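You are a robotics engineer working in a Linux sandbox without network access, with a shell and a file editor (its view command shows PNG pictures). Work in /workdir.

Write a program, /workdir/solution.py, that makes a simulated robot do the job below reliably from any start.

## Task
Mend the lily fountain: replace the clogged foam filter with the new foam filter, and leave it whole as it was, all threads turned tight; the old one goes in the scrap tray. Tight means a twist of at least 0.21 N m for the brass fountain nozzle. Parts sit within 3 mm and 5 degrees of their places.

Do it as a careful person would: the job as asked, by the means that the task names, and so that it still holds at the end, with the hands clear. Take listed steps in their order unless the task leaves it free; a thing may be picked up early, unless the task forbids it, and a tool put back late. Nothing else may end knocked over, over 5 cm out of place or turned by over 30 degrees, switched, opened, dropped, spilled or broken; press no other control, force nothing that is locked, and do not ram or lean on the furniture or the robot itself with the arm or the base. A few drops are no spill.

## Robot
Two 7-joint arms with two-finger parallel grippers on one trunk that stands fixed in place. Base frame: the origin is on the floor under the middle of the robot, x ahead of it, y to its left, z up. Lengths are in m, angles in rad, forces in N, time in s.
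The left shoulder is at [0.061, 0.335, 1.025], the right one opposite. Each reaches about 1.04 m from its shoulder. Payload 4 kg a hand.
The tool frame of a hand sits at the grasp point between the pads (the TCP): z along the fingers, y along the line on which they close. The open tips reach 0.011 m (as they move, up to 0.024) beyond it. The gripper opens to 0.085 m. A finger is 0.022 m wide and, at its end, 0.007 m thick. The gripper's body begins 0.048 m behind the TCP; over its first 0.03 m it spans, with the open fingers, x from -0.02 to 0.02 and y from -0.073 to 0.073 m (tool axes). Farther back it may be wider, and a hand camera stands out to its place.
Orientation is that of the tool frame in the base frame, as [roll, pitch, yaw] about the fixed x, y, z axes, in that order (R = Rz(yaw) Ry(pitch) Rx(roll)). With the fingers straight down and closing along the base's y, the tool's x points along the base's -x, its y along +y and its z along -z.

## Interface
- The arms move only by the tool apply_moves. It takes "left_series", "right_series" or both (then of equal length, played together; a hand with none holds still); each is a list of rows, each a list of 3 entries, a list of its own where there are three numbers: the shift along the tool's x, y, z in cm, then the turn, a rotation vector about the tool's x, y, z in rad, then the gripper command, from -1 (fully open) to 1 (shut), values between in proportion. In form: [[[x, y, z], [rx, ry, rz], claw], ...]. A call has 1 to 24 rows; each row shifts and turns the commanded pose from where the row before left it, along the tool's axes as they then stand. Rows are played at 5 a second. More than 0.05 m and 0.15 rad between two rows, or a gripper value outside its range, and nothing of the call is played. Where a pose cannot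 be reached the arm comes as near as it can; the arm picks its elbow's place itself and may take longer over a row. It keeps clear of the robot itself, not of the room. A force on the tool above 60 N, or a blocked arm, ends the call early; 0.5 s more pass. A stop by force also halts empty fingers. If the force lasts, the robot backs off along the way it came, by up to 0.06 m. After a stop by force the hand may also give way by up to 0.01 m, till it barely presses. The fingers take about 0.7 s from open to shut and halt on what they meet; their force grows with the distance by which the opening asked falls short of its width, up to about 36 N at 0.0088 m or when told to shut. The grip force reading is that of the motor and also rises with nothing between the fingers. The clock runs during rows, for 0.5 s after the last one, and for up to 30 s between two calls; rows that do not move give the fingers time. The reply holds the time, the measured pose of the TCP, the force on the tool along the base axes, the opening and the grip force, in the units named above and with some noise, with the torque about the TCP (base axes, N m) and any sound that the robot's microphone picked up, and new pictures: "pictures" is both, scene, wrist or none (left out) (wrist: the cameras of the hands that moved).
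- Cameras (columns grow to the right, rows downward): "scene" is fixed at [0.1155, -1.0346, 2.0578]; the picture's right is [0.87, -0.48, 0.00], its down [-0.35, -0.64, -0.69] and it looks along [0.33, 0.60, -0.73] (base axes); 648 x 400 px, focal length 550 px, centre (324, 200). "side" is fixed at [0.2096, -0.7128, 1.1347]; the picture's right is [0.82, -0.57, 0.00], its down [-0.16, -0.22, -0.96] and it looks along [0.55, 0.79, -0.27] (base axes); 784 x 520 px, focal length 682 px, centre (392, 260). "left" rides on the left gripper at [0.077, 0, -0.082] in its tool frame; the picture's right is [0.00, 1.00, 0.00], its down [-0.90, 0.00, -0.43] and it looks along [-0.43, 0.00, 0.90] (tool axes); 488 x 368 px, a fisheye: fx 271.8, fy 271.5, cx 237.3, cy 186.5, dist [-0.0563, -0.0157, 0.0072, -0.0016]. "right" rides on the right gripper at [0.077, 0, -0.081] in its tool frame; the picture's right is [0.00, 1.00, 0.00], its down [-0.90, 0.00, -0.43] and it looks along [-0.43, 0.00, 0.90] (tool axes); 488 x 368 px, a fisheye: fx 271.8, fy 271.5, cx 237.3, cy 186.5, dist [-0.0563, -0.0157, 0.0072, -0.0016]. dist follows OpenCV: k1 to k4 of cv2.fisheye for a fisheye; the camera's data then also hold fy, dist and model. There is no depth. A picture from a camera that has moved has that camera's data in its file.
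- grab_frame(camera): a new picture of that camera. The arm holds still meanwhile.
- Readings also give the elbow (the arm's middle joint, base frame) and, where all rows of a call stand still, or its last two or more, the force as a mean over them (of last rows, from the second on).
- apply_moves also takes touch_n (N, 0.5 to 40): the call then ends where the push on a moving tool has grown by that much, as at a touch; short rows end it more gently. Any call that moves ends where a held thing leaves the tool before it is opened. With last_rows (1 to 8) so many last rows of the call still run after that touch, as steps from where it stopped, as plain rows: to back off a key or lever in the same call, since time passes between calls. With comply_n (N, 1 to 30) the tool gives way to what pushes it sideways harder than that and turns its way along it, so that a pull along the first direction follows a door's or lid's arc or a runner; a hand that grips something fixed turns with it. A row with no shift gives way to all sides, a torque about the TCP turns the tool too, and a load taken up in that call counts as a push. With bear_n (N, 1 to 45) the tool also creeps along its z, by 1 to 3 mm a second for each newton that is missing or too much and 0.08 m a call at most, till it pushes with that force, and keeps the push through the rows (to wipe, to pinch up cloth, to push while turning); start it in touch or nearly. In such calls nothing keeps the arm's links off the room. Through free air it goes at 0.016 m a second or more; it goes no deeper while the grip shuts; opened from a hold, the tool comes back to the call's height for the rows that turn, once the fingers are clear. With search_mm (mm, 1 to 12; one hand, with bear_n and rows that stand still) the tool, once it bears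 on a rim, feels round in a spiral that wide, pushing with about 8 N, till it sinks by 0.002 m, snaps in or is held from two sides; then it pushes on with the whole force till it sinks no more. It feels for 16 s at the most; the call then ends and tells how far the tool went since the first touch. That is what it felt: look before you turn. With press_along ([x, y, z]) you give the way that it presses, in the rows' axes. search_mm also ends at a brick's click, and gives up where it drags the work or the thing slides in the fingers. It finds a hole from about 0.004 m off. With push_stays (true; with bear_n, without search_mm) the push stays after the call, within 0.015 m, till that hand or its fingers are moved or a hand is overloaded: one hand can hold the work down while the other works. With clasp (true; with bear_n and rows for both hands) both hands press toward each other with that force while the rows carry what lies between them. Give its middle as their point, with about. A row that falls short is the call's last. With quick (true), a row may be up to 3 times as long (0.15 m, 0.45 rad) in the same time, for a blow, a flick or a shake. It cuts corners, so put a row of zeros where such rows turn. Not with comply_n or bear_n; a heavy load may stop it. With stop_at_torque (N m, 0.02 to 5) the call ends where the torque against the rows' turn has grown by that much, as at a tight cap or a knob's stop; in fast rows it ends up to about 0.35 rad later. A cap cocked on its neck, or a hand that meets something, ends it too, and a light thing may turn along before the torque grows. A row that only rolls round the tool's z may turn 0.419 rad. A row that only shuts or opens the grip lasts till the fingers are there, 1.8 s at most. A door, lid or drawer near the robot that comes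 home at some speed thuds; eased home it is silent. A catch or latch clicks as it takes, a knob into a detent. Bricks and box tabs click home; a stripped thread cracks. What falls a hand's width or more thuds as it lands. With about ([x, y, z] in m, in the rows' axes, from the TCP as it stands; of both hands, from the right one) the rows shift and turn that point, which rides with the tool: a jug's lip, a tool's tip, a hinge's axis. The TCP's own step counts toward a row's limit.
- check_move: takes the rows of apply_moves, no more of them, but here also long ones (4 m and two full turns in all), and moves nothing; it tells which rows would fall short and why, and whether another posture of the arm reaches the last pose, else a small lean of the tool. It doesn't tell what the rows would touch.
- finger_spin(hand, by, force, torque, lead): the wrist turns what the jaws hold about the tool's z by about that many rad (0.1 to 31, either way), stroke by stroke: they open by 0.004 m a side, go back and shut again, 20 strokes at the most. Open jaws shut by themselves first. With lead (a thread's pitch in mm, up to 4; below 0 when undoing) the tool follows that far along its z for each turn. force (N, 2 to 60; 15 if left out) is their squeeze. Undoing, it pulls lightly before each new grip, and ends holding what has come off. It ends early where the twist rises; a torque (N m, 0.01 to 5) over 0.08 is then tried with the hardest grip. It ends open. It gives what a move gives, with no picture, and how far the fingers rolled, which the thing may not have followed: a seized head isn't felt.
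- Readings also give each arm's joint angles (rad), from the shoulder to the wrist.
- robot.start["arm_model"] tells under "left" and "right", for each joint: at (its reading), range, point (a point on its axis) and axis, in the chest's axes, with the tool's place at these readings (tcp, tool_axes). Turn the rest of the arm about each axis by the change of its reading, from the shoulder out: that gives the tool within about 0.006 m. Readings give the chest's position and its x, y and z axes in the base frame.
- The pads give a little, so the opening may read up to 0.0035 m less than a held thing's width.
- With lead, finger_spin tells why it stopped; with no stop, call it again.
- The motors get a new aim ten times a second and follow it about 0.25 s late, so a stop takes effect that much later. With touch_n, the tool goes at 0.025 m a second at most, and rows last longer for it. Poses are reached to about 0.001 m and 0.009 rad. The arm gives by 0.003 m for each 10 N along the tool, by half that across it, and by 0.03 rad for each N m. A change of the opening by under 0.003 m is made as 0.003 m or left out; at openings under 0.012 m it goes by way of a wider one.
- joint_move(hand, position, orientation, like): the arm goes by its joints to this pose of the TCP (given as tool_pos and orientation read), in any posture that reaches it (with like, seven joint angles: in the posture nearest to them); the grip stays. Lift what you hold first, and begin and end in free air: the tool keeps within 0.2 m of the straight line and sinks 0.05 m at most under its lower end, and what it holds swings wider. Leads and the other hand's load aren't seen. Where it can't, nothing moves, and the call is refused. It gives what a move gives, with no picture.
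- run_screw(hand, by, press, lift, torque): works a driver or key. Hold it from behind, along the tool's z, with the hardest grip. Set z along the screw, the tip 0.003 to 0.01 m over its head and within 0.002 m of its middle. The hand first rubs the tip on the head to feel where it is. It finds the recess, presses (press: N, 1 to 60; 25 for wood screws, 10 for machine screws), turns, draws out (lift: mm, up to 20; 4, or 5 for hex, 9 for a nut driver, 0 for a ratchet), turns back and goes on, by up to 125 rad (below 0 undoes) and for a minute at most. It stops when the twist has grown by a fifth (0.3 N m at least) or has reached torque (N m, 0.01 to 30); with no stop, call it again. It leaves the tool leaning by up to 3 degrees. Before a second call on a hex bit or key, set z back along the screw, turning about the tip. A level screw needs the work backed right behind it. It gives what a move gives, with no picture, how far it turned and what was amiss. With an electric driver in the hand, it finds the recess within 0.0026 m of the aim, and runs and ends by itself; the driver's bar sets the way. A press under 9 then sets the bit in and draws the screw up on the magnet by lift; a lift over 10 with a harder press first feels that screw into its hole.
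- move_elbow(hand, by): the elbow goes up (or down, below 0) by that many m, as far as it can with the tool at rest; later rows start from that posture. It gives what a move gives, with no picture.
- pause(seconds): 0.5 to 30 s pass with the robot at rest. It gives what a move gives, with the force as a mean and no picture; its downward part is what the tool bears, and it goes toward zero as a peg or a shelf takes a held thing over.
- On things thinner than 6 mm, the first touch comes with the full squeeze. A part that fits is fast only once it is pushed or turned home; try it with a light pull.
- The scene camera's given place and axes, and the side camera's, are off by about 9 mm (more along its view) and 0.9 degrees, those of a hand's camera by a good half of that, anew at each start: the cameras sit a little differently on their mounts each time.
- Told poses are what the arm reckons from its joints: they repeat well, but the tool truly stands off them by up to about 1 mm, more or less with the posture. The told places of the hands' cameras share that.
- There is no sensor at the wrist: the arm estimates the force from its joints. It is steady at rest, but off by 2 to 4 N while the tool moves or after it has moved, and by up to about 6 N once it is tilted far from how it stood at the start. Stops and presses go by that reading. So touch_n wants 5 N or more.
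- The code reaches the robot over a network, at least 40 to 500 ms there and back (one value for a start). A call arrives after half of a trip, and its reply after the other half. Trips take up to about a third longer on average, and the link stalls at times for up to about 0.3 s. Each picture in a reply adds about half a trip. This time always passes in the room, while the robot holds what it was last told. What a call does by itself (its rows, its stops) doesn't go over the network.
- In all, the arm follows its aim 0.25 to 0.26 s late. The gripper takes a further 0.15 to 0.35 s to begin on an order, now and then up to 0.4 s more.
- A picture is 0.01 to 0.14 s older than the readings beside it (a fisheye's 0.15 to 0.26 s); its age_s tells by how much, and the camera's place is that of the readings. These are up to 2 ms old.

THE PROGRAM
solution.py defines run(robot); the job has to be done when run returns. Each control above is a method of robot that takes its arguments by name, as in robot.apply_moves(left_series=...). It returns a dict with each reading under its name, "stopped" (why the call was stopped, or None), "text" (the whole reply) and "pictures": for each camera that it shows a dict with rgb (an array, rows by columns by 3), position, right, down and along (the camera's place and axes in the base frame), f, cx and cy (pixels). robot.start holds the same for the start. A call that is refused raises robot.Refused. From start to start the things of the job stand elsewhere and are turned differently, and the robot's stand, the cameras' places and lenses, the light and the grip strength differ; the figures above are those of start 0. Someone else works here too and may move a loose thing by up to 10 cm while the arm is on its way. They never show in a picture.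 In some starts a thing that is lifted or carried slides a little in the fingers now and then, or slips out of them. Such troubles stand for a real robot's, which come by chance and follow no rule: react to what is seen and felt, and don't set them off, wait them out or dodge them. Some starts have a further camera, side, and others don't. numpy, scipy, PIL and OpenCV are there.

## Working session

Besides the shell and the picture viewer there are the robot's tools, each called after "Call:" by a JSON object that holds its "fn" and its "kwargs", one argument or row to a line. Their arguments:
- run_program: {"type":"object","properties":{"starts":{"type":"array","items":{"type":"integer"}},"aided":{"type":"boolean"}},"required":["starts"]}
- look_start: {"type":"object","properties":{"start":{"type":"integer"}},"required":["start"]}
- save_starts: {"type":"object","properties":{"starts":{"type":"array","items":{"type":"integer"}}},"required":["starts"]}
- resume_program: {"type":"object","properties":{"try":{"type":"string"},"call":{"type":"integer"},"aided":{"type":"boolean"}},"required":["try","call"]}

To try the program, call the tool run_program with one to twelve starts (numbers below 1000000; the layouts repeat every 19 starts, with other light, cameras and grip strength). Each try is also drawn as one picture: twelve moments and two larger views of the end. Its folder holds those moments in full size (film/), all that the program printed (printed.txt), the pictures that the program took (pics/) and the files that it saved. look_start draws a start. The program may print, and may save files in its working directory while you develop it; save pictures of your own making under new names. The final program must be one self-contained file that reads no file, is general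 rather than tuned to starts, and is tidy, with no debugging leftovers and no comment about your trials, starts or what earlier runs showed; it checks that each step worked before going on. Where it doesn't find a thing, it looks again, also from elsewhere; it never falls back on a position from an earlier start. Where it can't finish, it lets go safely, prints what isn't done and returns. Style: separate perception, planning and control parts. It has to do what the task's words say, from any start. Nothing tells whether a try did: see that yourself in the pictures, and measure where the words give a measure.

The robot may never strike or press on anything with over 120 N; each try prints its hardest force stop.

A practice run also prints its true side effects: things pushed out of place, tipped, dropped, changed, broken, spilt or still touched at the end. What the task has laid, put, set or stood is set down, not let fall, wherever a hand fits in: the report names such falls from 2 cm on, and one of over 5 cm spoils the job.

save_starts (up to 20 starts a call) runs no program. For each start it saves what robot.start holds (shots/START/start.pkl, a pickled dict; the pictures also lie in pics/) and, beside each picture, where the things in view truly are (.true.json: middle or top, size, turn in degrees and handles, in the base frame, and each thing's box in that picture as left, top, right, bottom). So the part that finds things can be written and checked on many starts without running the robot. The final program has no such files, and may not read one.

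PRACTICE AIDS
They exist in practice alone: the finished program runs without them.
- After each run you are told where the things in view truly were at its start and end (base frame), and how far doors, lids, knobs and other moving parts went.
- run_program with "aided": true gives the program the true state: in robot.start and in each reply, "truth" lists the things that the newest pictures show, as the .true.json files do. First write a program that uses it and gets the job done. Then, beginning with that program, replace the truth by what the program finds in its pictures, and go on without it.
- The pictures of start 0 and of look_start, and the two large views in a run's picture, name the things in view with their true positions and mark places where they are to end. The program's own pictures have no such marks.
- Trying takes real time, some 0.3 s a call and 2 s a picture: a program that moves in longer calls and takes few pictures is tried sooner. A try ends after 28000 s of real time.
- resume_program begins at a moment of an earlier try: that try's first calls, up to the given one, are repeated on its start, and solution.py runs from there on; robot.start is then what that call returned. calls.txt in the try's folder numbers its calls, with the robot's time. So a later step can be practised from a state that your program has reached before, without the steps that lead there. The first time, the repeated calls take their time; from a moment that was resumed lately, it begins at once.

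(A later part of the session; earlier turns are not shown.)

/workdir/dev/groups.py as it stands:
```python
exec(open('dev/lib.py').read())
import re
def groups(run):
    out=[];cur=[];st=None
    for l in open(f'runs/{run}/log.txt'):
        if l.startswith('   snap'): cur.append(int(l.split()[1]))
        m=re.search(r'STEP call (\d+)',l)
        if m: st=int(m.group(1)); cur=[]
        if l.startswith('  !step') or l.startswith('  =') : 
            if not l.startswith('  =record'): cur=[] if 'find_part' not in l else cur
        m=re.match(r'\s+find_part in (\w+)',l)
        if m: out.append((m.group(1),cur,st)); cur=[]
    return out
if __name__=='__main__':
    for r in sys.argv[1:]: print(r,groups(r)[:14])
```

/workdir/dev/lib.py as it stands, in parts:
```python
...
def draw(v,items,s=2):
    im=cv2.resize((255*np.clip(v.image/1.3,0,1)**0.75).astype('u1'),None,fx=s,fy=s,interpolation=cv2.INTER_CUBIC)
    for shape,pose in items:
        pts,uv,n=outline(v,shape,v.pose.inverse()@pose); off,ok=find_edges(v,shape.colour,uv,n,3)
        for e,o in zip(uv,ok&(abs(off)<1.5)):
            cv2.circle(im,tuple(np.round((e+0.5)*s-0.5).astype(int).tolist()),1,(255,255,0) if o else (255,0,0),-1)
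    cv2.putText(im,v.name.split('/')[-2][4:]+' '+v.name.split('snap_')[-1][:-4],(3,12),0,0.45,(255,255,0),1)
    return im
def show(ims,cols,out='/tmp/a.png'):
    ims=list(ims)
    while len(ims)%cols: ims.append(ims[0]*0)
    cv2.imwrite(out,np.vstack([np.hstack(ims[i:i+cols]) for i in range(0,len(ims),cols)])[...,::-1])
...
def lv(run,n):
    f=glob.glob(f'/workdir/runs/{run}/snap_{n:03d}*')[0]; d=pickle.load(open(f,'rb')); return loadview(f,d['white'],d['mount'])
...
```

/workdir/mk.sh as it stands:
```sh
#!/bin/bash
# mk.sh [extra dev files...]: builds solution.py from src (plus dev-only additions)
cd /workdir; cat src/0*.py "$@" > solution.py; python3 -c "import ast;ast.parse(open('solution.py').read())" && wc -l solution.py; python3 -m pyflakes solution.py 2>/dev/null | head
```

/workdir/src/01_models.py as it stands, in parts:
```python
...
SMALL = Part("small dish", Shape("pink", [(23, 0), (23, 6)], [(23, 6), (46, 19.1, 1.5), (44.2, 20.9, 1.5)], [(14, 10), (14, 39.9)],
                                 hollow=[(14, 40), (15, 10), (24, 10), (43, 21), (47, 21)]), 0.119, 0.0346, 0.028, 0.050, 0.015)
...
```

```bash
cd /workdir; cat src/04_control.py
```

```text
# ------------------------------------------------------------------------------------ control

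READY = Hand(np.array([0.46, 0.12, 1.09]), 0.0, 0.1)
READY_JOINTS = [0.1, 0.4, -0.5, 1.35, 0.2, 1.4, 2.5]
RIGHT_HAND_ASIDE = np.array([0.30, -0.45, 1.12])
OVERVIEWS = [Hand(p, outward(p) + swing, 0.15) for p, swing in
             ((np.array([0.50, 0.36, 1.08]), 0.2), (np.array([0.49, 0.12, 1.09]), 0.45), (np.array([0.45, -0.12, 1.08]), 0.7))]
WOUND = 2.7    # how far the last joint is turned either way in a stroke on the thread
MOST_ROWS = 24
SLIPPED, TWISTED = "left the tool", "rose to the torque"    # how the robot words these two stops


def rows_between(start, goal, claw, step):
    """Rows for apply_moves that lead straight from one pose to another."""
    turn = rotvec(start.R.T @ goal.R)
    count = max(1, math.ceil(max(norm(goal.p - start.p) / step, norm(turn) / 0.13)))
    return [[((start.R @ rot(turn * k / count)).T @ (goal.p - start.p) * 100 / count).tolist(), (turn / count).tolist(), claw]
            for k in range(count)]


def tool_pose(reading, side):
    return Pose(np.array(reading[side + "_tool_pos"]), Rotation.from_euler("xyz", reading[side + "_orientation"]).as_matrix())


class Arm:
    """The left arm. Moves return why they were stopped, if they were, and raise Lost if the held part slips out."""

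    def __init__(self, robot):
        self.robot, self.reading, self.claw = robot, robot.start, -1.0

    @property
    def pose(self):
        return tool_pose(self.reading, "left")

    @property
    def opening(self):
        return self.reading["left_gripper_width"]

    @property
    def feels_load(self):
        return self.reading["left_grip_force"] > 0.7 and self.opening > 0.004

    @property
    def joints(self):
        return self.reading["left_joint angles"]

    @property
    def hand(self):
        pose, joints = self.pose, self.joints
        wound = outward(pose.p) + 2.6 - joints[6] - joints[4] * math.cos(joints[5])
        azimuth = wound + wrap(bearing(pose.R[:, 1]) - math.pi / 2 - wound)
        return Hand(pose.p, azimuth, math.atan2(pose.R[:, 2] @ heading(azimuth), -pose.R[2, 2]))

    def note(self, reply):
        self.reading, stopped = reply, reply["stopped"] or ""
        if SLIPPED in stopped and not self.feels_load:
            raise Lost("the part has left the fingers")
        return stopped

    def play(self, rows, **options):
        for first in range(0, len(rows), MOST_ROWS):
            stopped = self.note(self.robot.apply_moves(left_series=rows[first:first + MOST_ROWS], **options))
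            if stopped:
                return stopped
        return ""

    def wait(self, seconds):
        self.note(self.robot.pause(seconds=seconds))

    def follow(self, hands, step=0.035, **options):
        poses = [self.pose] + [hand.pose for hand in hands]
        return self.play([row for a, b in zip(poses, poses[1:]) for row in rows_between(a, b, self.claw, step)], **options)

    def shift(self, vector, step=0.02, **options):
        return self.play(rows_between(self.pose, self.pose.moved(vector), self.claw, step), **options)

    def is_at(self, hand, distance=0.006, angle=0.05):
        return norm(self.pose.p - hand.p) < distance and norm(rotvec(self.pose.R.T @ hand.pose.R)) < angle

    def creep(self, hand):
        """Goes to a pose close to things; it draws back up from an unforeseen touch."""
        if self.follow([hand], step=0.015, touch_n=12):
            self.shift(HOVER)
            raise Failure("something is in the way of the hand")

    def settle(self, hand):
        """Goes to a pose close by and works off what the arm falls short of it."""
        for _ in range(5):
            if self.is_at(hand, 0.0006, 0.008):
                break
            self.creep(self.hand.toward(hand, 0.8) if self.is_at(hand, 0.002) else hand)
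        if not self.is_at(hand, 0.003):
            raise Failure("the hand doesn't get to its place")

    def lower(self, height, force, step=0.004):
        """Goes straight down to this height of the TCP, or to a touch before it."""
        return self.shift((height - self.pose.p[2]) * UP, step, touch_n=force)

    def lift(self, height, force, step=0.004):
        """Goes straight up to this height of the TCP. Returns False where something holds it back."""
        self.shift((height - self.pose.p[2]) * UP, step, touch_n=force)
        return self.pose.p[2] > height - 0.002

    def feel_for_hole(self):
        self.play([[[0, 0, 0], [0, 0, 0], self.claw]] * 4, bear_n=6, search_mm=4, press_along=(self.pose.R.T @ -UP).tolist())

    def grip(self, opening):
        claw = float(np.clip(1 - 2 * opening / FULL_OPENING, -1, 1))
        if claw != self.claw:
            self.claw = claw
            self.play([[[0, 0, 0], [0, 0, 0], claw]])

    def roll(self, angle, lead=0.0, step=0.41, **options):
        """Turns about the tool's z and follows a thread of this lead."""
        count = max(1, math.ceil(abs(angle) / step))
        return self.play([[[0, 0, 100 * lead * angle / count / (2 * math.pi)], [0, 0, angle / count], self.claw]] * count, **options)

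    def wind(self, reading, **options):
        return self.roll(reading - self.joints[6], **options)

    def spin(self, **options):
        self.claw = None    # finger_spin works the fingers by itself
        return self.note(self.robot.finger_spin(hand="left", **options))

    def unwind(self):
        """Draws the hand up and back, and brings the arm into its usual posture from there."""
        hand = self.hand
        high = hand.moved(max(min(READY.p[2], ceiling(hand)) - hand.p[2], 0.0) * UP)
        self.follow([high, replace(hand, p=flat(SHOULDER) + 0.45 * heading(outward(hand.p)) + READY.p[2] * UP)])
        orientation = Rotation.from_matrix(READY.pose.R).as_euler("xyz").tolist()
        try:
            self.note(self.robot.joint_move(hand="left", position=READY.p.tolist(), orientation=orientation, like=READY_JOINTS))
        except self.robot.Refused as refusal:
            raise Failure(f"the arm doesn't get back into its usual posture ({refusal})") from refusal

    def move_other_aside(self):
        pose = tool_pose(self.reading, "right")
        self.note(self.robot.apply_moves(right_series=rows_between(pose, Pose(RIGHT_HAND_ASIDE, pose.R), -1.0, 0.045)))


class Worker:
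    """Looks at things, carries them and sets them down, and keeps the site up to date."""

    def __init__(self, robot):
        self.robot, self.arm = robot, Arm(robot)
        self.mount, self.white, self.site = np.zeros(6), None, None
        self.part = self.held = None    # the part in the fingers and its pose in the tool frame
        self.bias = None                # where the camera sees the held part, from where it is
        self.inspected = None           # the part that has been seen from all round since the last grip

    # Moving about

    def body(self):
        return loaded_points(self.part, self.held) if self.part else hand_points(round(self.arm.opening, 3))

    def travel(self, goal):
        """Goes to a pose over whatever is in the way; by way of the usual posture if the joints run out."""
        arm = self.arm
        for _ in range(3):
            way = route(self.site, arm.hand, goal, self.body(), 0.015 if self.part else 0.025)
            stopped = arm.follow(straightened(way), step=0.02 if self.part else 0.03) if way else ""
            if way and arm.is_at(goal):
                return
            if self.part and SLIPPED in stopped:
                self.check_load()
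                continue
            arm.unwind()
            if "force" in stopped:
                raise Failure("the hand has met something on its way")
        raise Failure("the arm doesn't reach its goal")

    # Looking

    def look(self):
        self.arm.wait(0.5)
        picture = self.robot.grab_frame(camera="left")["pictures"]["left"]
        if self.white is None:
            self.white = table_white(picture["rgb"])
        return View(picture, self.arm.pose, self.arm.opening, self.white, self.mount)

    def look_past_load(self, view=None):
        view = view or self.look()
        if self.part:
            view.hide((view.tool @ self.held).apply(self.part.shape.points))
        return view

    def look_at(self, target, distance, sights):
        views = []
        for sight in sights:
            hand = viewpoint(self.site, target, distance, sight, self.body())
            if hand is not None:
                self.travel(hand)
                views.append(self.look_past_load())
        return views

    def overview(self, shift=np.zeros(3)):
        views = []
        for hand in OVERVIEWS:
            if self.site:
                self.travel(hand.moved(shift))
            else:
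                self.arm.follow([hand.moved(shift)], step=0.045)
            views.append(self.look_past_load())
        return views

    def calibrate(self, views, foot, poses):
        for _ in range(2):
            self.mount, foot, poses, support = calibrate(views, self.mount, foot, poses)
            for view in views:
                view.remount(self.mount)
        return foot, poses, support

    def take_stock(self):
        """Looks over the table again: follows the fountain and books the parts that have moved as lost."""
        site, views = self.site, self.overview()
        foot = find_basin(views, site.foot, 0.12)
        if foot is None:
            raise Failure("the fountain isn't to be seen")
        if norm(foot - site.foot) > 0.005:
            site.foot = foot
        for part in [part for part in site.loose if site.stands(part)]:
            if fit(views, part.shape, site.loose[part], (0.004, 0.004, 0))[1] < 0.25:
                site.lose(part)

    def fountain_stayed(self, view):
        """Checks the fountain's place in a close view and follows it if it has moved."""
        pose, support = fit([view], BASIN, Pose(self.site.foot), (0.005, 0.005, 0))
        if support < 0.2:
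            self.take_stock()
            return False
        if norm(pose.p - self.site.foot) > 0.003:
            self.site.foot = pose.p
            return False
        return True

    def locate_tray(self):
        """Finds the tray from close by; from high up first, if it isn't where it was last seen."""
        site = self.site
        points = grid_points(site.table)
        for attempt in range(3):
            if site.tray is None or attempt:
                views = self.overview()
                if site.tray is None or attempt > 1:
                    places = tray_places(bare_table(views, site.foot), site.foot)
                else:
                    places = points[distances(site.tray.p) < 0.13][::3]
                site.tray = find_tray(views, places) or site.tray
            if site.tray is not None:
                tray = find_tray(self.look_at(site.tray.p, 0.27, [STRAIGHT_ON]), points[distances(site.tray.p) < 0.03])
                if tray is not None and norm(tray.p - site.tray.p) < 0.015:
                    site.tray = tray
                    site.explain(tray.p, math.hypot(*TRAY[:2]) / 2)
                    return
        raise Failure("the scrap tray isn't to be seen")

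    def inspect(self, part, guess):
        """Looks at a loose part from all round. Returns its pose, or None if it isn't there."""
        site, middle = self.site, guess.on_axis(part.shape.height / 2)
        views = self.look_at(middle, 0.17 + 2 * part.shape.radius, ALL_ROUND)
        found = find_part(views, part, site.table, site.open_table() & (distances(middle) < 0.07), [guess]) if len(views) > 1 else []
        return next((pose for pose, support in found if support > 0.4), None)

    def search(self, part):
        """Looks for a part whose place isn't known: all over the table, then into the fountain. Returns whether it was found."""
        site = self.site
        for looks in (self.overview, lambda: self.look_at(site.foot + 0.06 * UP, 0.25, ALL_ROUND)):
            for guess, support in find_part(looks(), part, site.table, site.open_table())[:2]:
                pose = self.inspect(part, guess) if support > 0.18 else None
                if pose is not None:
                    site.record(part, pose)
                    self.inspected = part
                    return True
        return False

    def refit(self, part, pose, shift, lean):
        """Fits a part anew from where the hand is. Returns its pose, or None if it isn't seen near the given one."""
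        view = self.look()
        view.relief = self.site.relief(0.0, part)
        pose, support = fit_lobes([view], part.shape, pose, shift, lean, trust=0.12)
        return pose if support > 0.35 else None

    def still_there(self, part):
        """Looks at a loose part once more. One that has just been inspected may be hard to see from here, and is trusted."""
        site = self.site
        limits = ((0.01, 0.01, 0.0005), 0) if site.stands(part) else ((0.004, 0.004, 0.0005), (0.03, 0.03, 0.1))
        pose = self.refit(part, site.loose[part], *limits)
        if pose is not None:
            site.record(part, pose)
        elif part != self.inspected:
            site.lose(part)
        return site.loose.get(part) is not None

    def check_load(self):
        """Makes sure that the part is still held and sees how it lies in the fingers now. Returns the view.

        How far off squashed foam is can't be told from its size; only changes from the first look count.
        """
        view, part = self.look(), self.part
        expected = self.held @ self.bias if self.bias else self.held
        shape = part.shape.squashed(self.arm.opening + 0.001) if part.soft else part.shape
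        seen, support = fit_held(view, part, shape, expected)
        if not self.arm.feels_load and (support < 0.5 or norm(seen.p - expected.p) > 0.005):
            raise Lost("the part isn't in the fingers")
        if support > 0.3:
            self.bias = self.bias or self.held.inverse() @ seen
            self.held = seen @ self.bias.inverse()
        return view

    # Taking and setting down

    def close_on(self, part, pose):
        """Shuts the fingers on a part and takes it off the site's books."""
        self.part, self.inspected = part, None
        self.bias = None if part.soft else Pose(np.zeros(3))
        self.site.loose.pop(part, None)
        self.arm.grip(part.squeeze)
        self.held = held_by(self.arm.hand, part, pose)

    def clear_height(self):
        """The height of the TCP at which the held part is just off the pipe."""
        lowest = (self.arm.pose @ self.held).apply(self.part.shape.points)[:, 2].min()
        return self.arm.pose.p[2] + self.site.table + PIPE_TOP + 0.008 - lowest

    def lift_off_pipe(self):
        arm, part = self.arm, self.part
        low, clear = arm.pose.p[2], self.clear_height()
        if not any(arm.lift(clear, force, 0.005) for force in (12, 20)):
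            arm.lower(low, 12)
            self.site.record(part, self.let_go())
            raise Failure(f"the {part.name} sticks on the pipe")

    def let_go(self):
        """Opens the fingers a little. Returns the pose in which the part was left."""
        pose, width = self.arm.pose @ self.held, max(self.arm.opening, self.part.width)
        self.part = self.held = None
        self.arm.grip(width + 0.009)
        return pose

    def pick_up(self, part, hand):
        """Takes a loose part in the planned grip. Returns False if it has moved too far for that."""
        site, arm = self.site, self.arm
        planned = site.loose[part]
        arm.grip(part.opening)
        self.travel(hand.moved(HOVER))
        for above in (True, False):
            if not self.still_there(part) or norm(site.loose[part].p - planned.p) > 0.008:
                arm.shift((hand.p + HOVER - arm.pose.p)[2] * UP)
                return False
            aim = hand.moved(flat(site.loose[part].on_axis(part.hold) - planned.on_axis(part.hold)))
            if above:
                arm.creep(aim.moved(HOVER / 2))
                arm.lower(aim.p[2], 7)
                if arm.pose.p[2] > aim.p[2] + 0.008:
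                    arm.shift(HOVER)
                    site.lose(part)
                    raise Failure(f"the fingers don't get round the {part.name}")
            elif norm(flat(aim.p - arm.pose.p)) > 0.001:
                arm.shift(flat(aim.p - arm.pose.p), 0.003)
        self.close_on(part, site.loose[part])
        if not arm.feels_load:
            self.let_go()
            arm.shift(HOVER)
            site.lose(part)
            raise Failure(f"the fingers have missed the {part.name}")
        if site.from_pipe(part, planned) < part.shape.radius:
            self.lift_off_pipe()
        else:
            arm.shift(0.015 * UP, 0.008)
        self.check_load()
        return True

    def set_down(self, hand):
        """Rests the held part where this hand would, lets go and sees that it stays."""
        site, arm, part = self.site, self.arm, self.part
        planned = hand.pose @ self.held
        spot = flat(planned.on_axis(part.shape.height / 2)) + hand.pose.apply(self.body())[:, 2].min() * UP
        self.travel(hand.moved(HOVER))
        self.check_load()
        tilt = upright_tilt(self.held)
        level = planned.lean < 0.3 and abs(tilt - hand.tilt) < 0.4 and can_stand(part, self.held)
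        hand = placing(part, self.held, spot, hand.azimuth, tilt if level else hand.tilt)
        arm.creep(hand.moved(0.01 * UP))
        for force in (5, 8):
            arm.lower(hand.p[2] - (0.0015 if part.soft else 0.004), force, 0.003)
            if arm.pose.p[2] < hand.p[2] + 0.004:
                break
        else:
            arm.shift(HOVER)
            raise Failure(f"something is in the way of the {part.name}")
        pose = self.let_go()
        arm.shift(HOVER)
        site.record(part, self.refit(part, pose, (0.004, 0.004, 0.001), 0.05))

    def park(self):
        hand = resting_place(self.site, self.part, self.held, self.arm.hand)
        if hand is None:
            raise Failure(f"there is no room for the {self.part.name}")
        self.set_down(hand)

    def rescue(self, part):
        """Takes a part as it lies and sets it down better. Returns False if the hand can't get at it."""
        way, hand = rescue_grip(self.site, part)
        if hand is not None and self.pick_up(way, hand):
            self.park()
        return hand is not None
```

```bash
cd /workdir; cat src/03_planning.py
```

```text
# ----------------------------------------------------------------------------------- planning

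HOVER = 0.06 * UP
CLUTTER_HEIGHT = 0.25    # taken for whatever stands on the table and is no part of the job
USUAL_SWING = 0.45       # of the hand from the outward azimuth: it keeps the wrist clear of its limits
SQUARE, ASKEW = [0.0], [-0.2, 0.2, -0.4, 0.4]    # how far the pads may have to press a lying part into line
# Ways to look at a thing: the hand's swing, and the ray from the camera to the thing in the tool frame.
STRAIGHT_ON = (USUAL_SWING, (-0.2, 0, 1))
ALL_ROUND = [(USUAL_SWING, (-0.25, -0.45, 1)), (USUAL_SWING, (-0.25, 0.45, 1)), (USUAL_SWING, (0.05, 0, 1)), (2.8, (-0.25, 0, 1))]


def footprint(points):
    """The outline on the grid of a convex body with these points."""
    return cv2.convexHull(np.c_[cell_of(points)[::-1]].astype("i4"))


def height_map(things, table):
    """How high over the table these shapes, each with its pose, reach on each cell."""
    layers = [np.zeros(CELLS)]
    for shape, pose in things:
        if shape.hollow is not None and pose.lean < 0.2:
            layers.append(np.interp(distances(pose.p), *shape.hollow, right=-1) + pose.p[2] - table)
        else:
            layers += [cv2.fillConvexPoly(np.zeros(CELLS), footprint(points), points[:, 2].max() - table)
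                       for points in map(pose.apply, shape.pieces)]
    return np.max(layers, axis=0).astype("f4")


class Site:
    """What is known of the table and the things on it."""

    def __init__(self, foot, homes, bare):
        self.foot = foot                # the middle of the basin's underside
        self.homes = homes              # each part's pose on the fountain, from the foot
        self.stack = list(FOUND)        # the parts on the pipe
        self.loose = {}                 # the poses of the parts lying about; None where it isn't known
        self.tray = None
        self.top = np.zeros(CELLS, "u1")
        cv2.fillConvexPoly(self.top, cv2.convexHull(cv2.findNonZero(bare.astype("u1"))), 1)
        self.ground = bare.copy()       # the cells on which the job's things may stand
        self.explain(foot, BASIN.radius)

    @property
    def table(self):
        return self.foot[2]

    def explain(self, middle, radius):
        """Marks the table under a known thing and its shadow as ground."""
        self.ground |= (distances(middle) < radius + 0.035) & (self.top > 0)

    def open_table(self):
        """The cells on which a part may be found: all of the top but the large things that are no part of the job."""
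        large = cv2.morphologyEx((~self.ground).astype("u1"), cv2.MORPH_OPEN, disc(0.06)) * cv2.erode(self.top, disc(0.015))
        return (self.top > 0) & (cv2.dilate(large, disc(0.04)) == 0)

    def home(self, part):
        return self.homes[part].moved(self.foot)

    def seat(self, part):
        """A part's pose on the fountain, true to the pipe's axis."""
        return Pose(self.foot + part.seat * UP, rot(bearing(self.homes[part].R[:, 0]) * UP))

    def in_tray(self, part):
        pose = self.loose.get(part)
        if pose is None or self.tray is None:
            return False
        points = self.tray.inverse().apply(pose.apply(part.shape.points))
        return (abs(points[:, :2]) < np.array(TRAY[:2]) / 2).all() and points[:, 2].min() < TRAY_FLOOR + 0.005

    def stands(self, part):
        """Whether a loose part stands upright on the table itself."""
        pose = self.loose[part]
        return pose is not None and pose.lean < 0.1 and abs(pose.p[2] - self.table) < 0.004

    def from_pipe(self, part, pose):
        """How far a part's middle is from the pipe's axis."""
        return norm(flat(pose.on_axis(part.shape.height / 2) - self.foot))

    def record(self, part, pose):
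        """Books a part where it has been seen; as lost, if it hasn't."""
        if pose is None:
            self.lose(part)
        elif norm(pose.p - self.foot - part.seat * UP) < (0.008 if part is NOZZLE else 0.004) and pose.lean < 0.12:
            self.loose.pop(part, None)
            self.stack.append(part)
        elif pose.lean < 0.15 and abs(pose.p[2] - self.table) < 0.005:
            self.loose[part] = Pose(flat(pose.p) + self.table * UP, rot(bearing(pose.R[:, 0]) * UP))
            self.explain(pose.p, part.shape.radius)
        else:
            self.loose[part] = pose

    def lose(self, part):
        """Books a part's place as unknown."""
        self.stack = [other for other in self.stack if other != part]
        self.loose[part] = None

    def loose_heights(self, without=None):
        """The height over the table of the loose parts on each cell."""
        things = [(part.shape, pose) for part, pose in self.loose.items() if pose is not None and part != without]
        return height_map(things, self.table)

    def heights(self, without=None):
        """The height over the table of all that stands on each cell."""
        fountain = [(BASIN, Pose(self.foot))] + [(part.shape, self.home(part)) for part in self.stack]
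        layers = [CLUTTER_HEIGHT * cv2.morphologyEx(self.top * ~self.ground, cv2.MORPH_OPEN, disc(0.02)),
                  height_map(fountain, self.table), self.loose_heights(without)]
        if self.tray is not None:
            rim = footprint(self.tray.apply(np.array([(x / 2, y / 2, 0) for x in (-1, 1) for y in (-1, 1)]) * TRAY))
            layers.append(cv2.polylines(cv2.fillConvexPoly(np.zeros(CELLS), rim, TRAY_FLOOR), [rim], True, TRAY[2]))
        return np.max(layers, axis=0).astype("f4")

    def relief(self, margin, without=None):
        """The heights in the base frame, with everything widened by a margin."""
        return cv2.dilate(self.heights(without), disc(margin)) + self.table


@lru_cache
def hand_points(opening):
    """Points all over the hand's surface, in the tool frame."""
    points = []
    for low, high in [*finger_boxes(opening), *HAND_BODY]:
        lattice = np.array(list(itertools.product(*(np.linspace(a, b, 2 + int(abs(b - a) / 0.009)) for a, b in zip(low, high)))))
        points.append(lattice[((lattice == low) | (lattice == high)).any(1)])
    return np.vstack(points)


def loaded_points(part, held):
    return np.vstack([hand_points(part.width), held.apply(part.shape.points)])


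def gap(relief, hand, points):
    """How far the lowest of these points on the hand is over the relief."""
    points = hand.pose.apply(points)
    return (points[:, 2] - relief[cell_of(points)]).min()


def wrist_of(hand):
    return hand.p - WRIST_TO_TCP * hand.pose.R[:, 2] - SHOULDER


def ceiling(hand):
    """The greatest height at which the stretched arm holds the hand like this."""
    wrist = wrist_of(hand)
    return hand.p[2] - wrist[2] + math.sqrt(max(0.733 ** 2 - norm(flat(wrist)) ** 2, 0))


def reachable(hand, spare=1.0):
    """Whether the arm holds this pose with room to spare at its joints; with spare 0, whether it just does."""
    wrist = wrist_of(hand)
    distance, swing = norm(wrist), hand.azimuth - outward(hand.p)
    most_swing = 4.4 if abs(hand.tilt) > 0.3 else 6.2
    if not (0.27 + 0.02 * spare < distance < 0.734 - 0.012 * spare and -0.2 + 0.3 * spare < swing < most_swing - 0.4 * spare):
        return False
    line = wrist / distance
    rise = (UP - line * line[2]) / norm(UP - line * line[2])
    along = (UPPER_ARM ** 2 + distance ** 2 - FOREARM ** 2) / (2 * distance)
    elbow = along * line + math.sqrt(UPPER_ARM ** 2 - along ** 2) * rise
    bend = math.acos(np.clip((wrist - elbow) @ hand.pose.R[:, 2] / FOREARM, -1, 1))
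    return bend < 2.0 - 0.3 * spare and norm(flat(elbow)) > 0.06 * spare and flat(elbow) @ wrist > 0


def workable(hand, relief, points):
    """Whether the hand can come straight down to this pose."""
    return reachable(hand) and reachable(hand.moved(HOVER)) and gap(relief, hand, points) > 0.001


def route(site, start, goal, points, clearance):
    """A low way between two poses: up, across over whatever is between them, and down. None if out of reach.

    Where the arm can't lift the hand high enough on the direct line, the hand swings first or last,
    or goes round by the robot's side.
    """
    wide, narrow = site.relief(clearance), site.relief(0.003)
    between = start.toward(goal, 0.5)
    for stations in ([], [replace(start, azimuth=goal.azimuth)], [replace(goal, azimuth=start.azimuth)],
                     [between.moved(-0.15 * heading(outward(between.p)))]):
        line = [start]
        for a, b in zip([start, *stations], [*stations, goal]):
            count = 1 + int(max(norm(b.p - a.p) / 0.02, abs(b.azimuth - a.azimuth) / 0.1, abs(b.tilt - a.tilt) / 0.1))
            line += [a.toward(b, (k + 1) / count) for k in range(count)]
        heights = ndimage.maximum_filter1d([hand.p[2] + clearance - gap(wide, hand, points) for hand in line], 3)
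        heights = np.minimum(np.maximum.accumulate(heights), np.maximum.accumulate(heights[::-1])[::-1])
        way = [hand.moved((min(max(height, hand.p[2]), ceiling(hand)) - hand.p[2]) * UP) for hand, height in zip(line, heights)]
        if all(gap(narrow, hand, points) >= 0 and reachable(hand, 0.0) for hand in way[1:-1]):
            return [*way, goal]
    return None


def straightened(way):
    """The way without the poses that lie close to the straight line between their neighbours."""
    first, last = way[0], way[-1]
    if len(way) < 3:
        return way
    line = last.p - first.p
    offsets = [norm(hand.p - first.p - line * np.clip((hand.p - first.p) @ line / (line @ line + 1e-12), 0, 1)) for hand in way]
    if max(offsets) < 0.002 and abs(last.azimuth - first.azimuth) + abs(last.tilt - first.tilt) < 0.25:
        return [first, last]
    k = int(np.argmax(offsets)) if max(offsets) >= 0.002 else len(way) // 2
    return straightened(way[:k + 1])[:-1] + straightened(way[k:])


def swings(point, most=4.0):
    """Azimuths for the hand at a point, the most comfortable first."""
    return sorted(outward(point) + np.arange(0.2, most, 0.25), key=lambda a: abs(a - outward(point) - USUAL_SWING))


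def gripping(part, pose, azimuth, tilt=None, hold=None, depth=None):
    """The hand that holds a part across its axis; by default in the grip with which it goes onto the pipe."""
    hand = Hand(pose.on_axis(hold or part.hold), azimuth, part.tilt if tilt is None else tilt)
    return hand.moved(-(depth or part.depth) * hand.pose.R[:, 2])


def held_by(hand, part, pose):
    """A part's pose in the tool frame once the flat pads have shut on it and pressed it into line."""
    held = hand.pose.inverse() @ pose
    axis = held.R[:, 2]
    wanted = axis * ((0, 1, 0) if by_ends(held) else (1, 0, 1))
    middle = held.on_axis(part.shape.height / 2 if by_ends(held) else part.hold)
    turn = Rotation.align_vectors([wanted / norm(wanted)], [axis])[0].as_rotvec()
    held = held.turned(turn, middle).moved([0, -middle[1], 0])
    if part.shape.lobed or by_ends(held):
        return held
    return Pose(held.p, np.c_[np.cross([0, 1, 0], held.R[:, 2]), [0, 1, 0], held.R[:, 2]])


def by_ends(held):
    return abs(held.R[1, 2]) > 0.7


def upright_tilt(held):
    """The hand's tilt at which the held part is upright."""
    return math.atan2(-held.R[0, 2], -held.R[2, 2])


def fit_for_pipe(part, held):
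    """Whether a part is held well enough to go onto the pipe."""
    return not by_ends(held) and abs(upright_tilt(held) - part.tilt) < 0.12 and norm(held.on_axis(part.hold) - part.depth * UP) < 0.006


def placing(part, held, spot, azimuth, tilt):
    """The hand that rests the held part on a spot."""
    hand = Hand(np.zeros(3), azimuth, tilt)
    pose = hand.pose @ held
    return hand.moved(spot - flat(pose.on_axis(part.shape.height / 2)) - hand.pose.apply(loaded_points(part, held))[:, 2].min() * UP)


def working_grip(site, part):
    """The hand that takes a standing part in the grip for the pipe, or None."""
    if not site.stands(part):
        return None
    relief, pose = site.relief(0.005, part), site.loose[part]
    hands = (gripping(part, pose, azimuth) for azimuth in swings(pose.p))
    return next((hand for hand in hands if workable(hand, relief, hand_points(part.opening))), None)


def pipe_grip(site, part):
    """The hand that takes a part off the pipe, turned clear of whatever has fallen beside it."""
    relief = cv2.dilate(site.loose_heights(), disc(0.005)) + site.table
    hands = [gripping(part, site.seat(part), azimuth) for azimuth in swings(site.foot)]
    return next((hand for hand in hands if reachable(hand, 0.0) and gap(relief, hand, hand_points(part.opening)) > 0.001), hands[0])


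def grip_kinds(part, pose, skews):
    """Lists of (azimuth, hold, depth) for a part as it lies: across its axis and, for a nozzle, by its ends."""
    holds = [(part.hold + higher, part.depth + farther) for higher, farther in ((0, 0), (0, 0.003), (0.003, 0.003))]
    along = [bearing(pose.R[:, 2]) + k * math.pi + skew for skew in skews for k in range(-1, 4)]
    kinds = [[(azimuth, *hold) for azimuth in (swings(pose.p, 5.8) if abs(pose.R[2, 2]) > 0.98 else along) for hold in holds]]
    if part is NOZZLE and abs(pose.lean - math.pi / 2) < 0.6:
        kinds.append([(azimuth + math.pi / 2, part.shape.height / 2, depth) for azimuth in along for depth in (0.012, 0.017)])
    return kinds


def any_grips(site, part, pose, skews):
    """All ways to take a part as it lies; of each kind the most upright hands first."""
    relief = site.relief(0.003, part)
    own = pose.apply(part.shape.points[np.hypot(*part.shape.points[:, :2].T) > part.opening / 2])
    boxes = np.sort(np.vstack([finger_boxes(part.opening), HAND_BODY]), axis=1)
    for kind, tilt in itertools.product(grip_kinds(part, pose, skews), sorted(np.arange(-0.91, 0.8, 0.13), key=abs)):
        for azimuth, hold, depth in kind:
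            hand = gripping(part, pose, azimuth, tilt, hold, depth)
            if workable(hand, relief, hand_points(part.opening)) and workable(hand, relief, hand_points(part.width)):
                inside = hand.pose.inverse().apply(own)[:, None]
                if not ((inside > boxes[:, 0]) & (inside < boxes[:, 1])).all(2).any():
                    yield hand


def can_rest(part, held, tilt):
    """Whether the held part gets down to the table at this tilt before the hand does, or all but."""
    pose = placing(part, held, np.zeros(3), 0.0, tilt).pose @ held
    return abs(tilt) < 0.95 and pose.apply(part.shape.points)[:, 2].min() < 0.0025


def can_stand(part, held):
    return not by_ends(held) and can_rest(part, held, upright_tilt(held))


def resting_tilt(part, held):
    """The hand's tilt for setting the held part down: standing if the grip allows it, else as near to lying as can be."""
    if by_ends(held):
        return 0.0
    tilt = upright_tilt(held)
    return tilt if can_stand(part, held) else float(np.clip(tilt - math.copysign(math.pi / 2, tilt), -0.9, 0.9))


def righting_grip(site, part, pose, skews=SQUARE):
    """A grip from which a part can be stood upright, or None."""
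    return next((hand for hand in any_grips(site, part, pose, skews) if can_stand(part, held_by(hand, part, pose))), None)


def laying_grip(site, part, pose, skews):
    """A grip from which a part can be laid down better, or None. A dish doesn't stay on its side."""
    grips = ((hand, held_by(hand, part, pose)) for hand in any_grips(site, part, pose, skews) if not part.shape.lobed)
    return next((hand for hand, held in grips if can_rest(part, held, resting_tilt(part, held))), None)


def rescue_grip(site, part):
    """The best way to hold a part as it lies, and the hand that does so; that is None if there is no way."""
    for skews, way, plan in itertools.product((SQUARE, ASKEW), WAYS[part], (righting_grip, laying_grip)):
        hand = plan(site, way, site.loose[part], skews)
        if hand is not None:
            return way, hand
    return part, None


def free_spots(site, part):
    """Spots on the table with room for a part, out of the way of the hand's later work."""
    free = (site.ground & (site.heights(part) == 0)).astype("u1")
    later = [gripping(OLD, site.home(OLD), outward(site.foot) + USUAL_SWING)]
    if site.tray is not None and not site.in_tray(OLD):
        later.append(gripping(OLD, site.tray, outward(site.tray.p) + USUAL_SWING))
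    if NEW in site.loose and part is not NEW:
        later.append(working_grip(site, NEW))
    for hand in filter(None, later):
        points = hand.pose.apply(hand_points(OLD.opening))
        free[cell_of(points[points[:, 2] < site.table + part.shape.height + 0.015])] = 0
    room = cv2.distanceTransform(free, cv2.DIST_L2, 5) * CELL
    return grid_points(site.table)[::8, ::8][room[::8, ::8] > max(part.shape.radius + 0.025, 0.05)]


def resting_place(site, part, held, start):
    """The hand that sets the held part down near by, where it can be taken again. None if there is no room.

    The part is stood upright if the grip allows it, and else laid down, best so that a next grip does.
    """
    upright, tilt, usual = can_stand(part, held), resting_tilt(part, held), WAYS[part][0]
    relief, load = site.relief(0.012, part), loaded_points(part, held)

    def effort(choice):
        spot, azimuth = choice
        awkward = 0.01 * abs(azimuth - start.azimuth) if abs(tilt) < 0.3 else 0.1 * abs(azimuth - outward(spot) - USUAL_SWING)
        remote = 3 * max(norm(flat(spot - SHOULDER)) - 0.76, 0)
        return norm(flat(spot - start.p)) + norm(spot - site.foot) + awkward + remote

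    def handy(pose):
        if upright:
            return any(workable(gripping(usual, pose, a), relief, hand_points(usual.opening)) for a in swings(pose.p, 1.0))
        return abs(wrap(bearing(-pose.R[:, 2]) - outward(pose.p) - USUAL_SWING)) < 0.3 and righting_grip(site, usual, pose)

    choices = sorted(((spot, azimuth) for spot in free_spots(site, part) for azimuth in swings(spot, 5.8)), key=effort)
    for choosy, (spot, azimuth) in itertools.product((True, False), choices):
        hand = placing(part, held, spot, azimuth, tilt)
        if workable(hand, relief, hand_points(part.opening)) and (not choosy or handy(hand.pose @ held)):
            if route(site, start, hand.moved(HOVER), load, 0.015):
                return hand
    return None


def viewpoint(site, target, distance, sight, points):
    """A hand that has the target in a given sight, from as steeply as can be, or None."""
    relief, (swing, ray) = site.relief(0.02), sight
    for tilt, stretch in itertools.product((0.1, 0.3, 0.5, 0.75), (1.0, 1.3)):
        hand = Hand(target, outward(target) + swing, tilt)
        hand = hand.moved(-hand.pose.R @ (CAMERA + stretch * distance * np.array(ray) / norm(ray)))
        if reachable(hand) and gap(relief, hand, points) > 0.02:
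            return hand
    return None
```

```bash
cd /workdir; export OMP_NUM_THREADS=1; cat dev/findall.py | head -60; (time timeout 560 python3 dev/findall.py 4 018 2>&1 | tail -60) 2>&1 | cut -c1-170
```

```text
# find_part on the logged searches and inspections of aided runs
exec(open('dev/groups.py').read().split("if __name__")[0])
import os
def cases(run,most):
    L=open(f'runs/{run}/log.txt').read().split('\n'); names=[]
    for i,l in enumerate(L):
        if re.match(r'\s+find_part in',l):
            m=next((m for m in (re.match(r'  =inspect (\w+ ?\w*?) (True|False)',x) for x in L[i:i+60]) if m),None); names.append(m and PN[m.group(1)])
    G=[(run,gi,names[gi].name) for gi,g in enumerate(groups(run)) if g[0]!='survey' and names[gi] and len(g[1])>1 and g[2]]
    return G[:most]
def job(args):
    run,gi,name=args; part=PN[name]; t0=time.time()
    kind,ids,st=groups(run)[gi]; s=loadsite(f'runs/{run}/state_{st:03d}.pkl'); views=[lv(run,n) for n in ids]
    t=next((v.truth[part] for v in views[::-1] if part in v.truth),None)
    if t is None: return '-'
    g=s.open_table() if kind=='search' else s.open_table()&(distances(np.array(t['centre']))<0.07)
    hints=[]
    if kind=='inspect':
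        k0,i0,_=next(x for x in groups(run)[gi::-1] if x[0]=='search'); hints=[p for p,u in find_part([lv(run,n) for n in i0],part,s.table,s.open_table())[:1]]
    f=find_part(views,part,s.table,g,hints)
    if not f: return kind[0]+' none'
    p,u=f[0]; e=1000*norm(p.on_axis(part.shape.height/2)-t['centre'])
    return '%s %s%.1f %.0f/%.0f s%.2f b%.1f'%(kind[0],'!!'*int(e>4),e,math.degrees(p.lean),t['tilt'],u,bore_shows(views,part.shape,p))
if __name__=='__main__':
    from multiprocessing import Pool
    runs=[r for r in sorted(os.listdir('runs')) if r[:3] in sys.argv[2:] or r in sys.argv[2:]]
    C_=[cases(r,int(sys.argv[1])) for r in runs]
    with Pool(2) as P_: R=iter(P_.map(job,sum(C_,[]),1))
    for r,c in zip(runs,C_):
        if c: print(r[1:3]+r[9:],*[f'{x[2][0]}{next(R)} |' for x in c])
180 ns 2.7 71/88 s0.93 b0.0 | ni 0.4 88/88 s0.97 b0.0 |
181 ns 1.3 133/124 s0.86 b0.0 | ni 1.6 124/124 s0.91 b0.0 | ns 1.3 133/124 s0.86 b0.0 | ni 1.5 124/124 s0.94 b0.0 |
1810 ls 2.4 130/130 s0.94 b0.0 | li 2.1 129/130 s0.91 b0.0 | ls 2.4 129/130 s0.92 b0.0 | li 1.7 130/130 s0.91 b0.0 |
1811 ls 2.0 56/56 s0.85 b0.0 | li 1.4 56/56 s0.87 b0.0 |
1812 ls 1.8 5/5 s0.93 b0.0 | li 0.7 5/5 s0.95 b0.0 |
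1813 ps 1.2 60/61 s0.74 b0.3 | pi 1.4 61/61 s0.60 b0.8 | pi 1.2 61/61 s0.72 b0.5 | ps 1.1 61/61 s0.70 b0.5 |
1814 ps 1.8 92/93 s0.68 b0.1 | pi 0.6 93/93 s0.65 b0.0 | pi 0.4 93/93 s0.68 b0.0 | ps 0.8 93/93 s0.65 b0.0 |
1815 ns 1.2 84/88 s0.62 b0.0 | ni 1.2 90/88 s0.87 b0.0 |
183 ns 1.1 101/99 s0.95 b0.0 | ni 0.7 100/99 s0.97 b0.0 |
184 ss 0.6 65/66 s0.82 b0.0 | si 0.4 66/66 s0.85 b0.0 |
185 ss 0.9 1/180 s0.90 b0.0 | si 1.5 0/180 s1.00 b0.0 |
188 ss 0.7 0/180 s0.92 b0.0 | si 1.7 0/180 s1.00 b0.0 |

real	0m55.499s
user	1m46.704s
sys	0m0.354s
```

```bash
cd /workdir; export OMP_NUM_THREADS=1; cat dev/ev.sh; dev/ev.sh 018_start5 30 | cut -c1-200; ls runs/018_start5 | head -20; cat dev/lib.py | head -50
```

```text
#!/bin/bash
# ev.sh run [max]: the events after the first drop or loss
n=$(grep -n 'DROP\|!step' runs/$1/log.txt | head -1 | cut -d: -f1); sed -n "$n,\$p" runs/$1/log.txt | grep 'find_part\|=inspect\|STEP\|!step\|=still\|=check_load\|TOUCH\|changed by' | sed 's/loose.*//; s/ q \[.*//; s/  */ /g; s/stack.*//' | cut -c1-150 | head -${2:-20}
 !step Lost()
 find_part in search: [([698.0, -94.0, 740.0], 0.02, 0.92), ([661.0, 126.0, 933.0], 0.93, 0.12)]
 find_part in inspect: [([698.0, -93.0, 741.0], 0.0, 0.99), ([634.0, -94.0, 851.0], 1.53, 0.14)]
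 =inspect small dish True guess err [ 0.8 0.3 -0.1] lean 1/180 final err [0.6 0.5 1.4] lean 0/180
 =step STEP call 112 hold None 
calls.txt
film
film.png
log.txt
pics
printed.txt
snap_001_look_past_load_left.pkl
snap_002_look_past_load_left.pkl
snap_003_look_past_load_left.pkl
snap_004_survey_left.pkl
snap_005_survey_left.pkl
snap_006_survey_left.pkl
snap_007_reach_over_pipe_left.pkl
snap_008_centre_on_nozzle_left.pkl
snap_009_centre_on_nozzle_left.pkl
snap_010_centre_on_nozzle_left.pkl
snap_011_check_load_left.pkl
snap_012_check_load_left.pkl
snap_013_set_down_left.pkl
snap_014_reach_over_pipe_left.pkl
import pickle,glob,time,sys
for _f in sorted(glob.glob('/workdir/src/0[0-3]*.py')): exec(compile(open(_f).read(),_f,'exec'))
KEY={SMALL:'small lily',LARGE:'large lily',COVER:'pump cover',OLD:'clogged',NEW:'new foam',NOZZLE:'nozzle','basin':'basin','tray':'scrap'}
BY={'small':SMALL,'large':LARGE,'cover':COVER,'old':OLD,'new':NEW,'nozzle':NOZZLE}
def loadview(f,white=None,mount=np.zeros(6)):
    d=pickle.load(open(f,'rb')); r=d['rep']
    if white is None: white=table_white(d['pic']['rgb'])
    v=View(d['pic'],Pose(np.array(r['left_tool_pos']),Rotation.from_euler('xyz',r['left_orientation']).as_matrix()),r['left_gripper_width'],white,mount)
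    v.truth={k:t for k in KEY for t in d['truth'] or [] if KEY[k] in t['name']}; v.name=f; v.white=white; return v
def tpose(v,k):
    t=v.truth[k]; return Pose(np.array(t['centre'])-(0.171 if k=='basin' else k.shape.height)/2*UP,rot(UP*math.radians(t['yaw'])))
def draw(v,items,s=2):
    im=cv2.resize((255*np.clip(v.image/1.3,0,1)**0.75).astype('u1'),None,fx=s,fy=s,interpolation=cv2.INTER_CUBIC)
    for shape,pose in items:
        pts,uv,n=outline(v,shape,v.pose.inverse()@pose); off,ok=find_edges(v,shape.colour,uv,n,3)
        for e,o in zip(uv,ok&(abs(off)<1.5)):
            cv2.circle(im,tuple(np.round((e+0.5)*s-0.5).astype(int).tolist()),1,(255,255,0) if o else (255,0,0),-1)
    cv2.putText(im,v.name.split('/')[-2][4:]+' '+v.name.split('snap_')[-1][:-4],(3,12),0,0.45,(255,255,0),1)
    return im
def show(ims,cols,out='/tmp/a.png'):
    ims=list(ims)
    while len(ims)%cols: ims.append(ims[0]*0)
    cv2.imwrite(out,np.vstack([np.hstack(ims[i:i+cols]) for i in range(0,len(ims),cols)])[...,::-1])
RUNS=sorted(glob.glob('/workdir/runs/008*')+glob.glob('/workdir/runs/009*'))
np.set_printoptions(precision=1,suppress=True,linewidth=200)
def lv(run,n):
    f=glob.glob(f'/workdir/runs/{run}/snap_{n:03d}*')[0]; d=pickle.load(open(f,'rb')); return loadview(f,d['white'],d['mount'])
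def tfull(v,p):
    t=v.truth[p]; return Pose(np.array(t['centre'])-p.shape.height/2*UP,rot(UP*math.radians(t['yaw'])))
PN={p.name:p for p in (NEW,*FOUND)}
def loadsite(f):
    d=pickle.load(open(f,'rb')); P=lambda x:None if x is None else Pose(*x)
    un=lambda a:np.unpackbits(a)[:CELLS[0]*CELLS[1]].reshape(CELLS)
    s=Site(d['foot'],{PN[k]:P(v) for k,v in d['homes'].items()},un(d['top'])>0); s.top=un(d['top']); s.ground=un(d['ground'])>0
    s.stack=[PN[k] for k in d['stack']]; s.loose={PN[k]:P(v) for k,v in d['loose'].items()}; s.tray=P(d['tray']); s.d=d
    s.hand=Hand(*d['hand']); s.part=d['part'] and PN[d['part']]; s.held=P(d['held']); return s
def states(run): return sorted(glob.glob(f'/workdir/runs/{run}/state_*.pkl'))
def sitemap(s):
    h=s.heights(); im=np.dstack([np.clip(h/0.2,0,1)**0.5*255,s.ground*90,s.top*90]).astype('u1'); return np.ascontiguousarray(im[::-1,::-1][100:420,100:620])
```

```bash
cd /workdir; export OMP_NUM_THREADS=1; cat > /tmp/v.py <<'E'
exec(open('dev/groups.py').read().split("if __name__")[0])
ims=[]
for run in ('018_start5','018_start8'):
    for g in groups(run):
        if g[0]=='inspect':
            for n in g[1][:3]:
                v=lv(run,n); ims.append(draw(v,[],1)); 
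            print(run,v.truth.get(SMALL)); break
show(ims,3)
E
python3 /tmp/v.py | cut -c1-400; cat runs/018_start5/printed.txt; ls runs/018_start5/film | head -20
```

```text
018_start5 {'name': 'small lily dish', 'centre': [0.697, -0.094, 0.76], 'size': [0.092, 0.092, 0.04], 'yaw': -119.0, 'tilt': 180, 'foot_top_z': [0.74, 0.78]}
018_start8 {'name': 'small lily dish', 'centre': [0.642, -0.023, 0.76], 'size': [0.092, 0.092, 0.04], 'yaw': 168.0, 'tilt': 180, 'foot_top_z': [0.74, 0.78]}
The small dish has slipped out of the fingers.
RECOVERED
Not done: the clogged filter isn't in the scrap tray; the new filter isn't on the fountain; the small dish isn't on the fountain; the nozzle isn't on the fountain; the nozzle isn't screwed tight.
00_0s.png
01_20s.png
02_31s.png
03_47s.png
04_67s.png
05_81s.png
06_103s.png
07_117s.png
08_139s.png
09_166s.png
10_187s.png
11_217s.png
```

View /tmp/a.png

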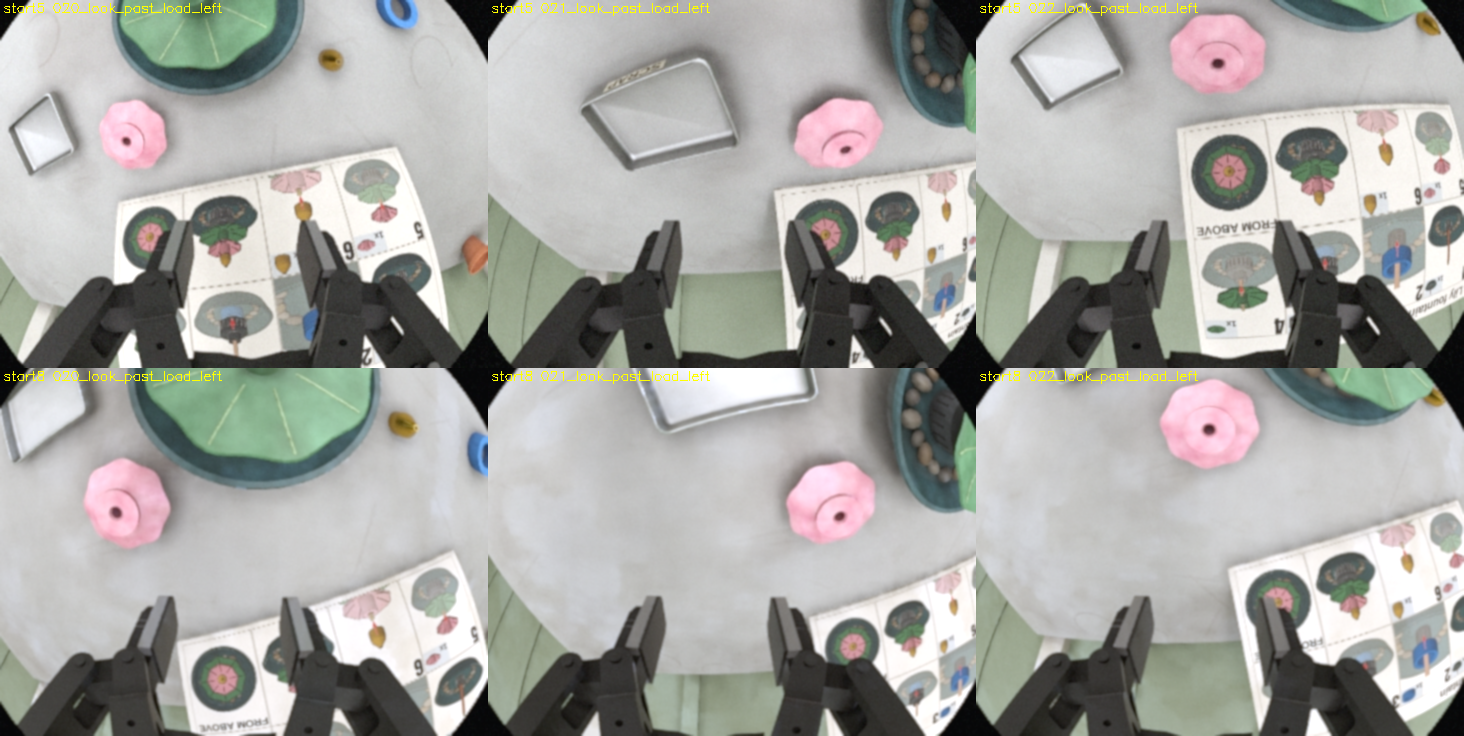

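```bash
cd /workdir; ./mk.sh
```

```text
1806 solution.py
```

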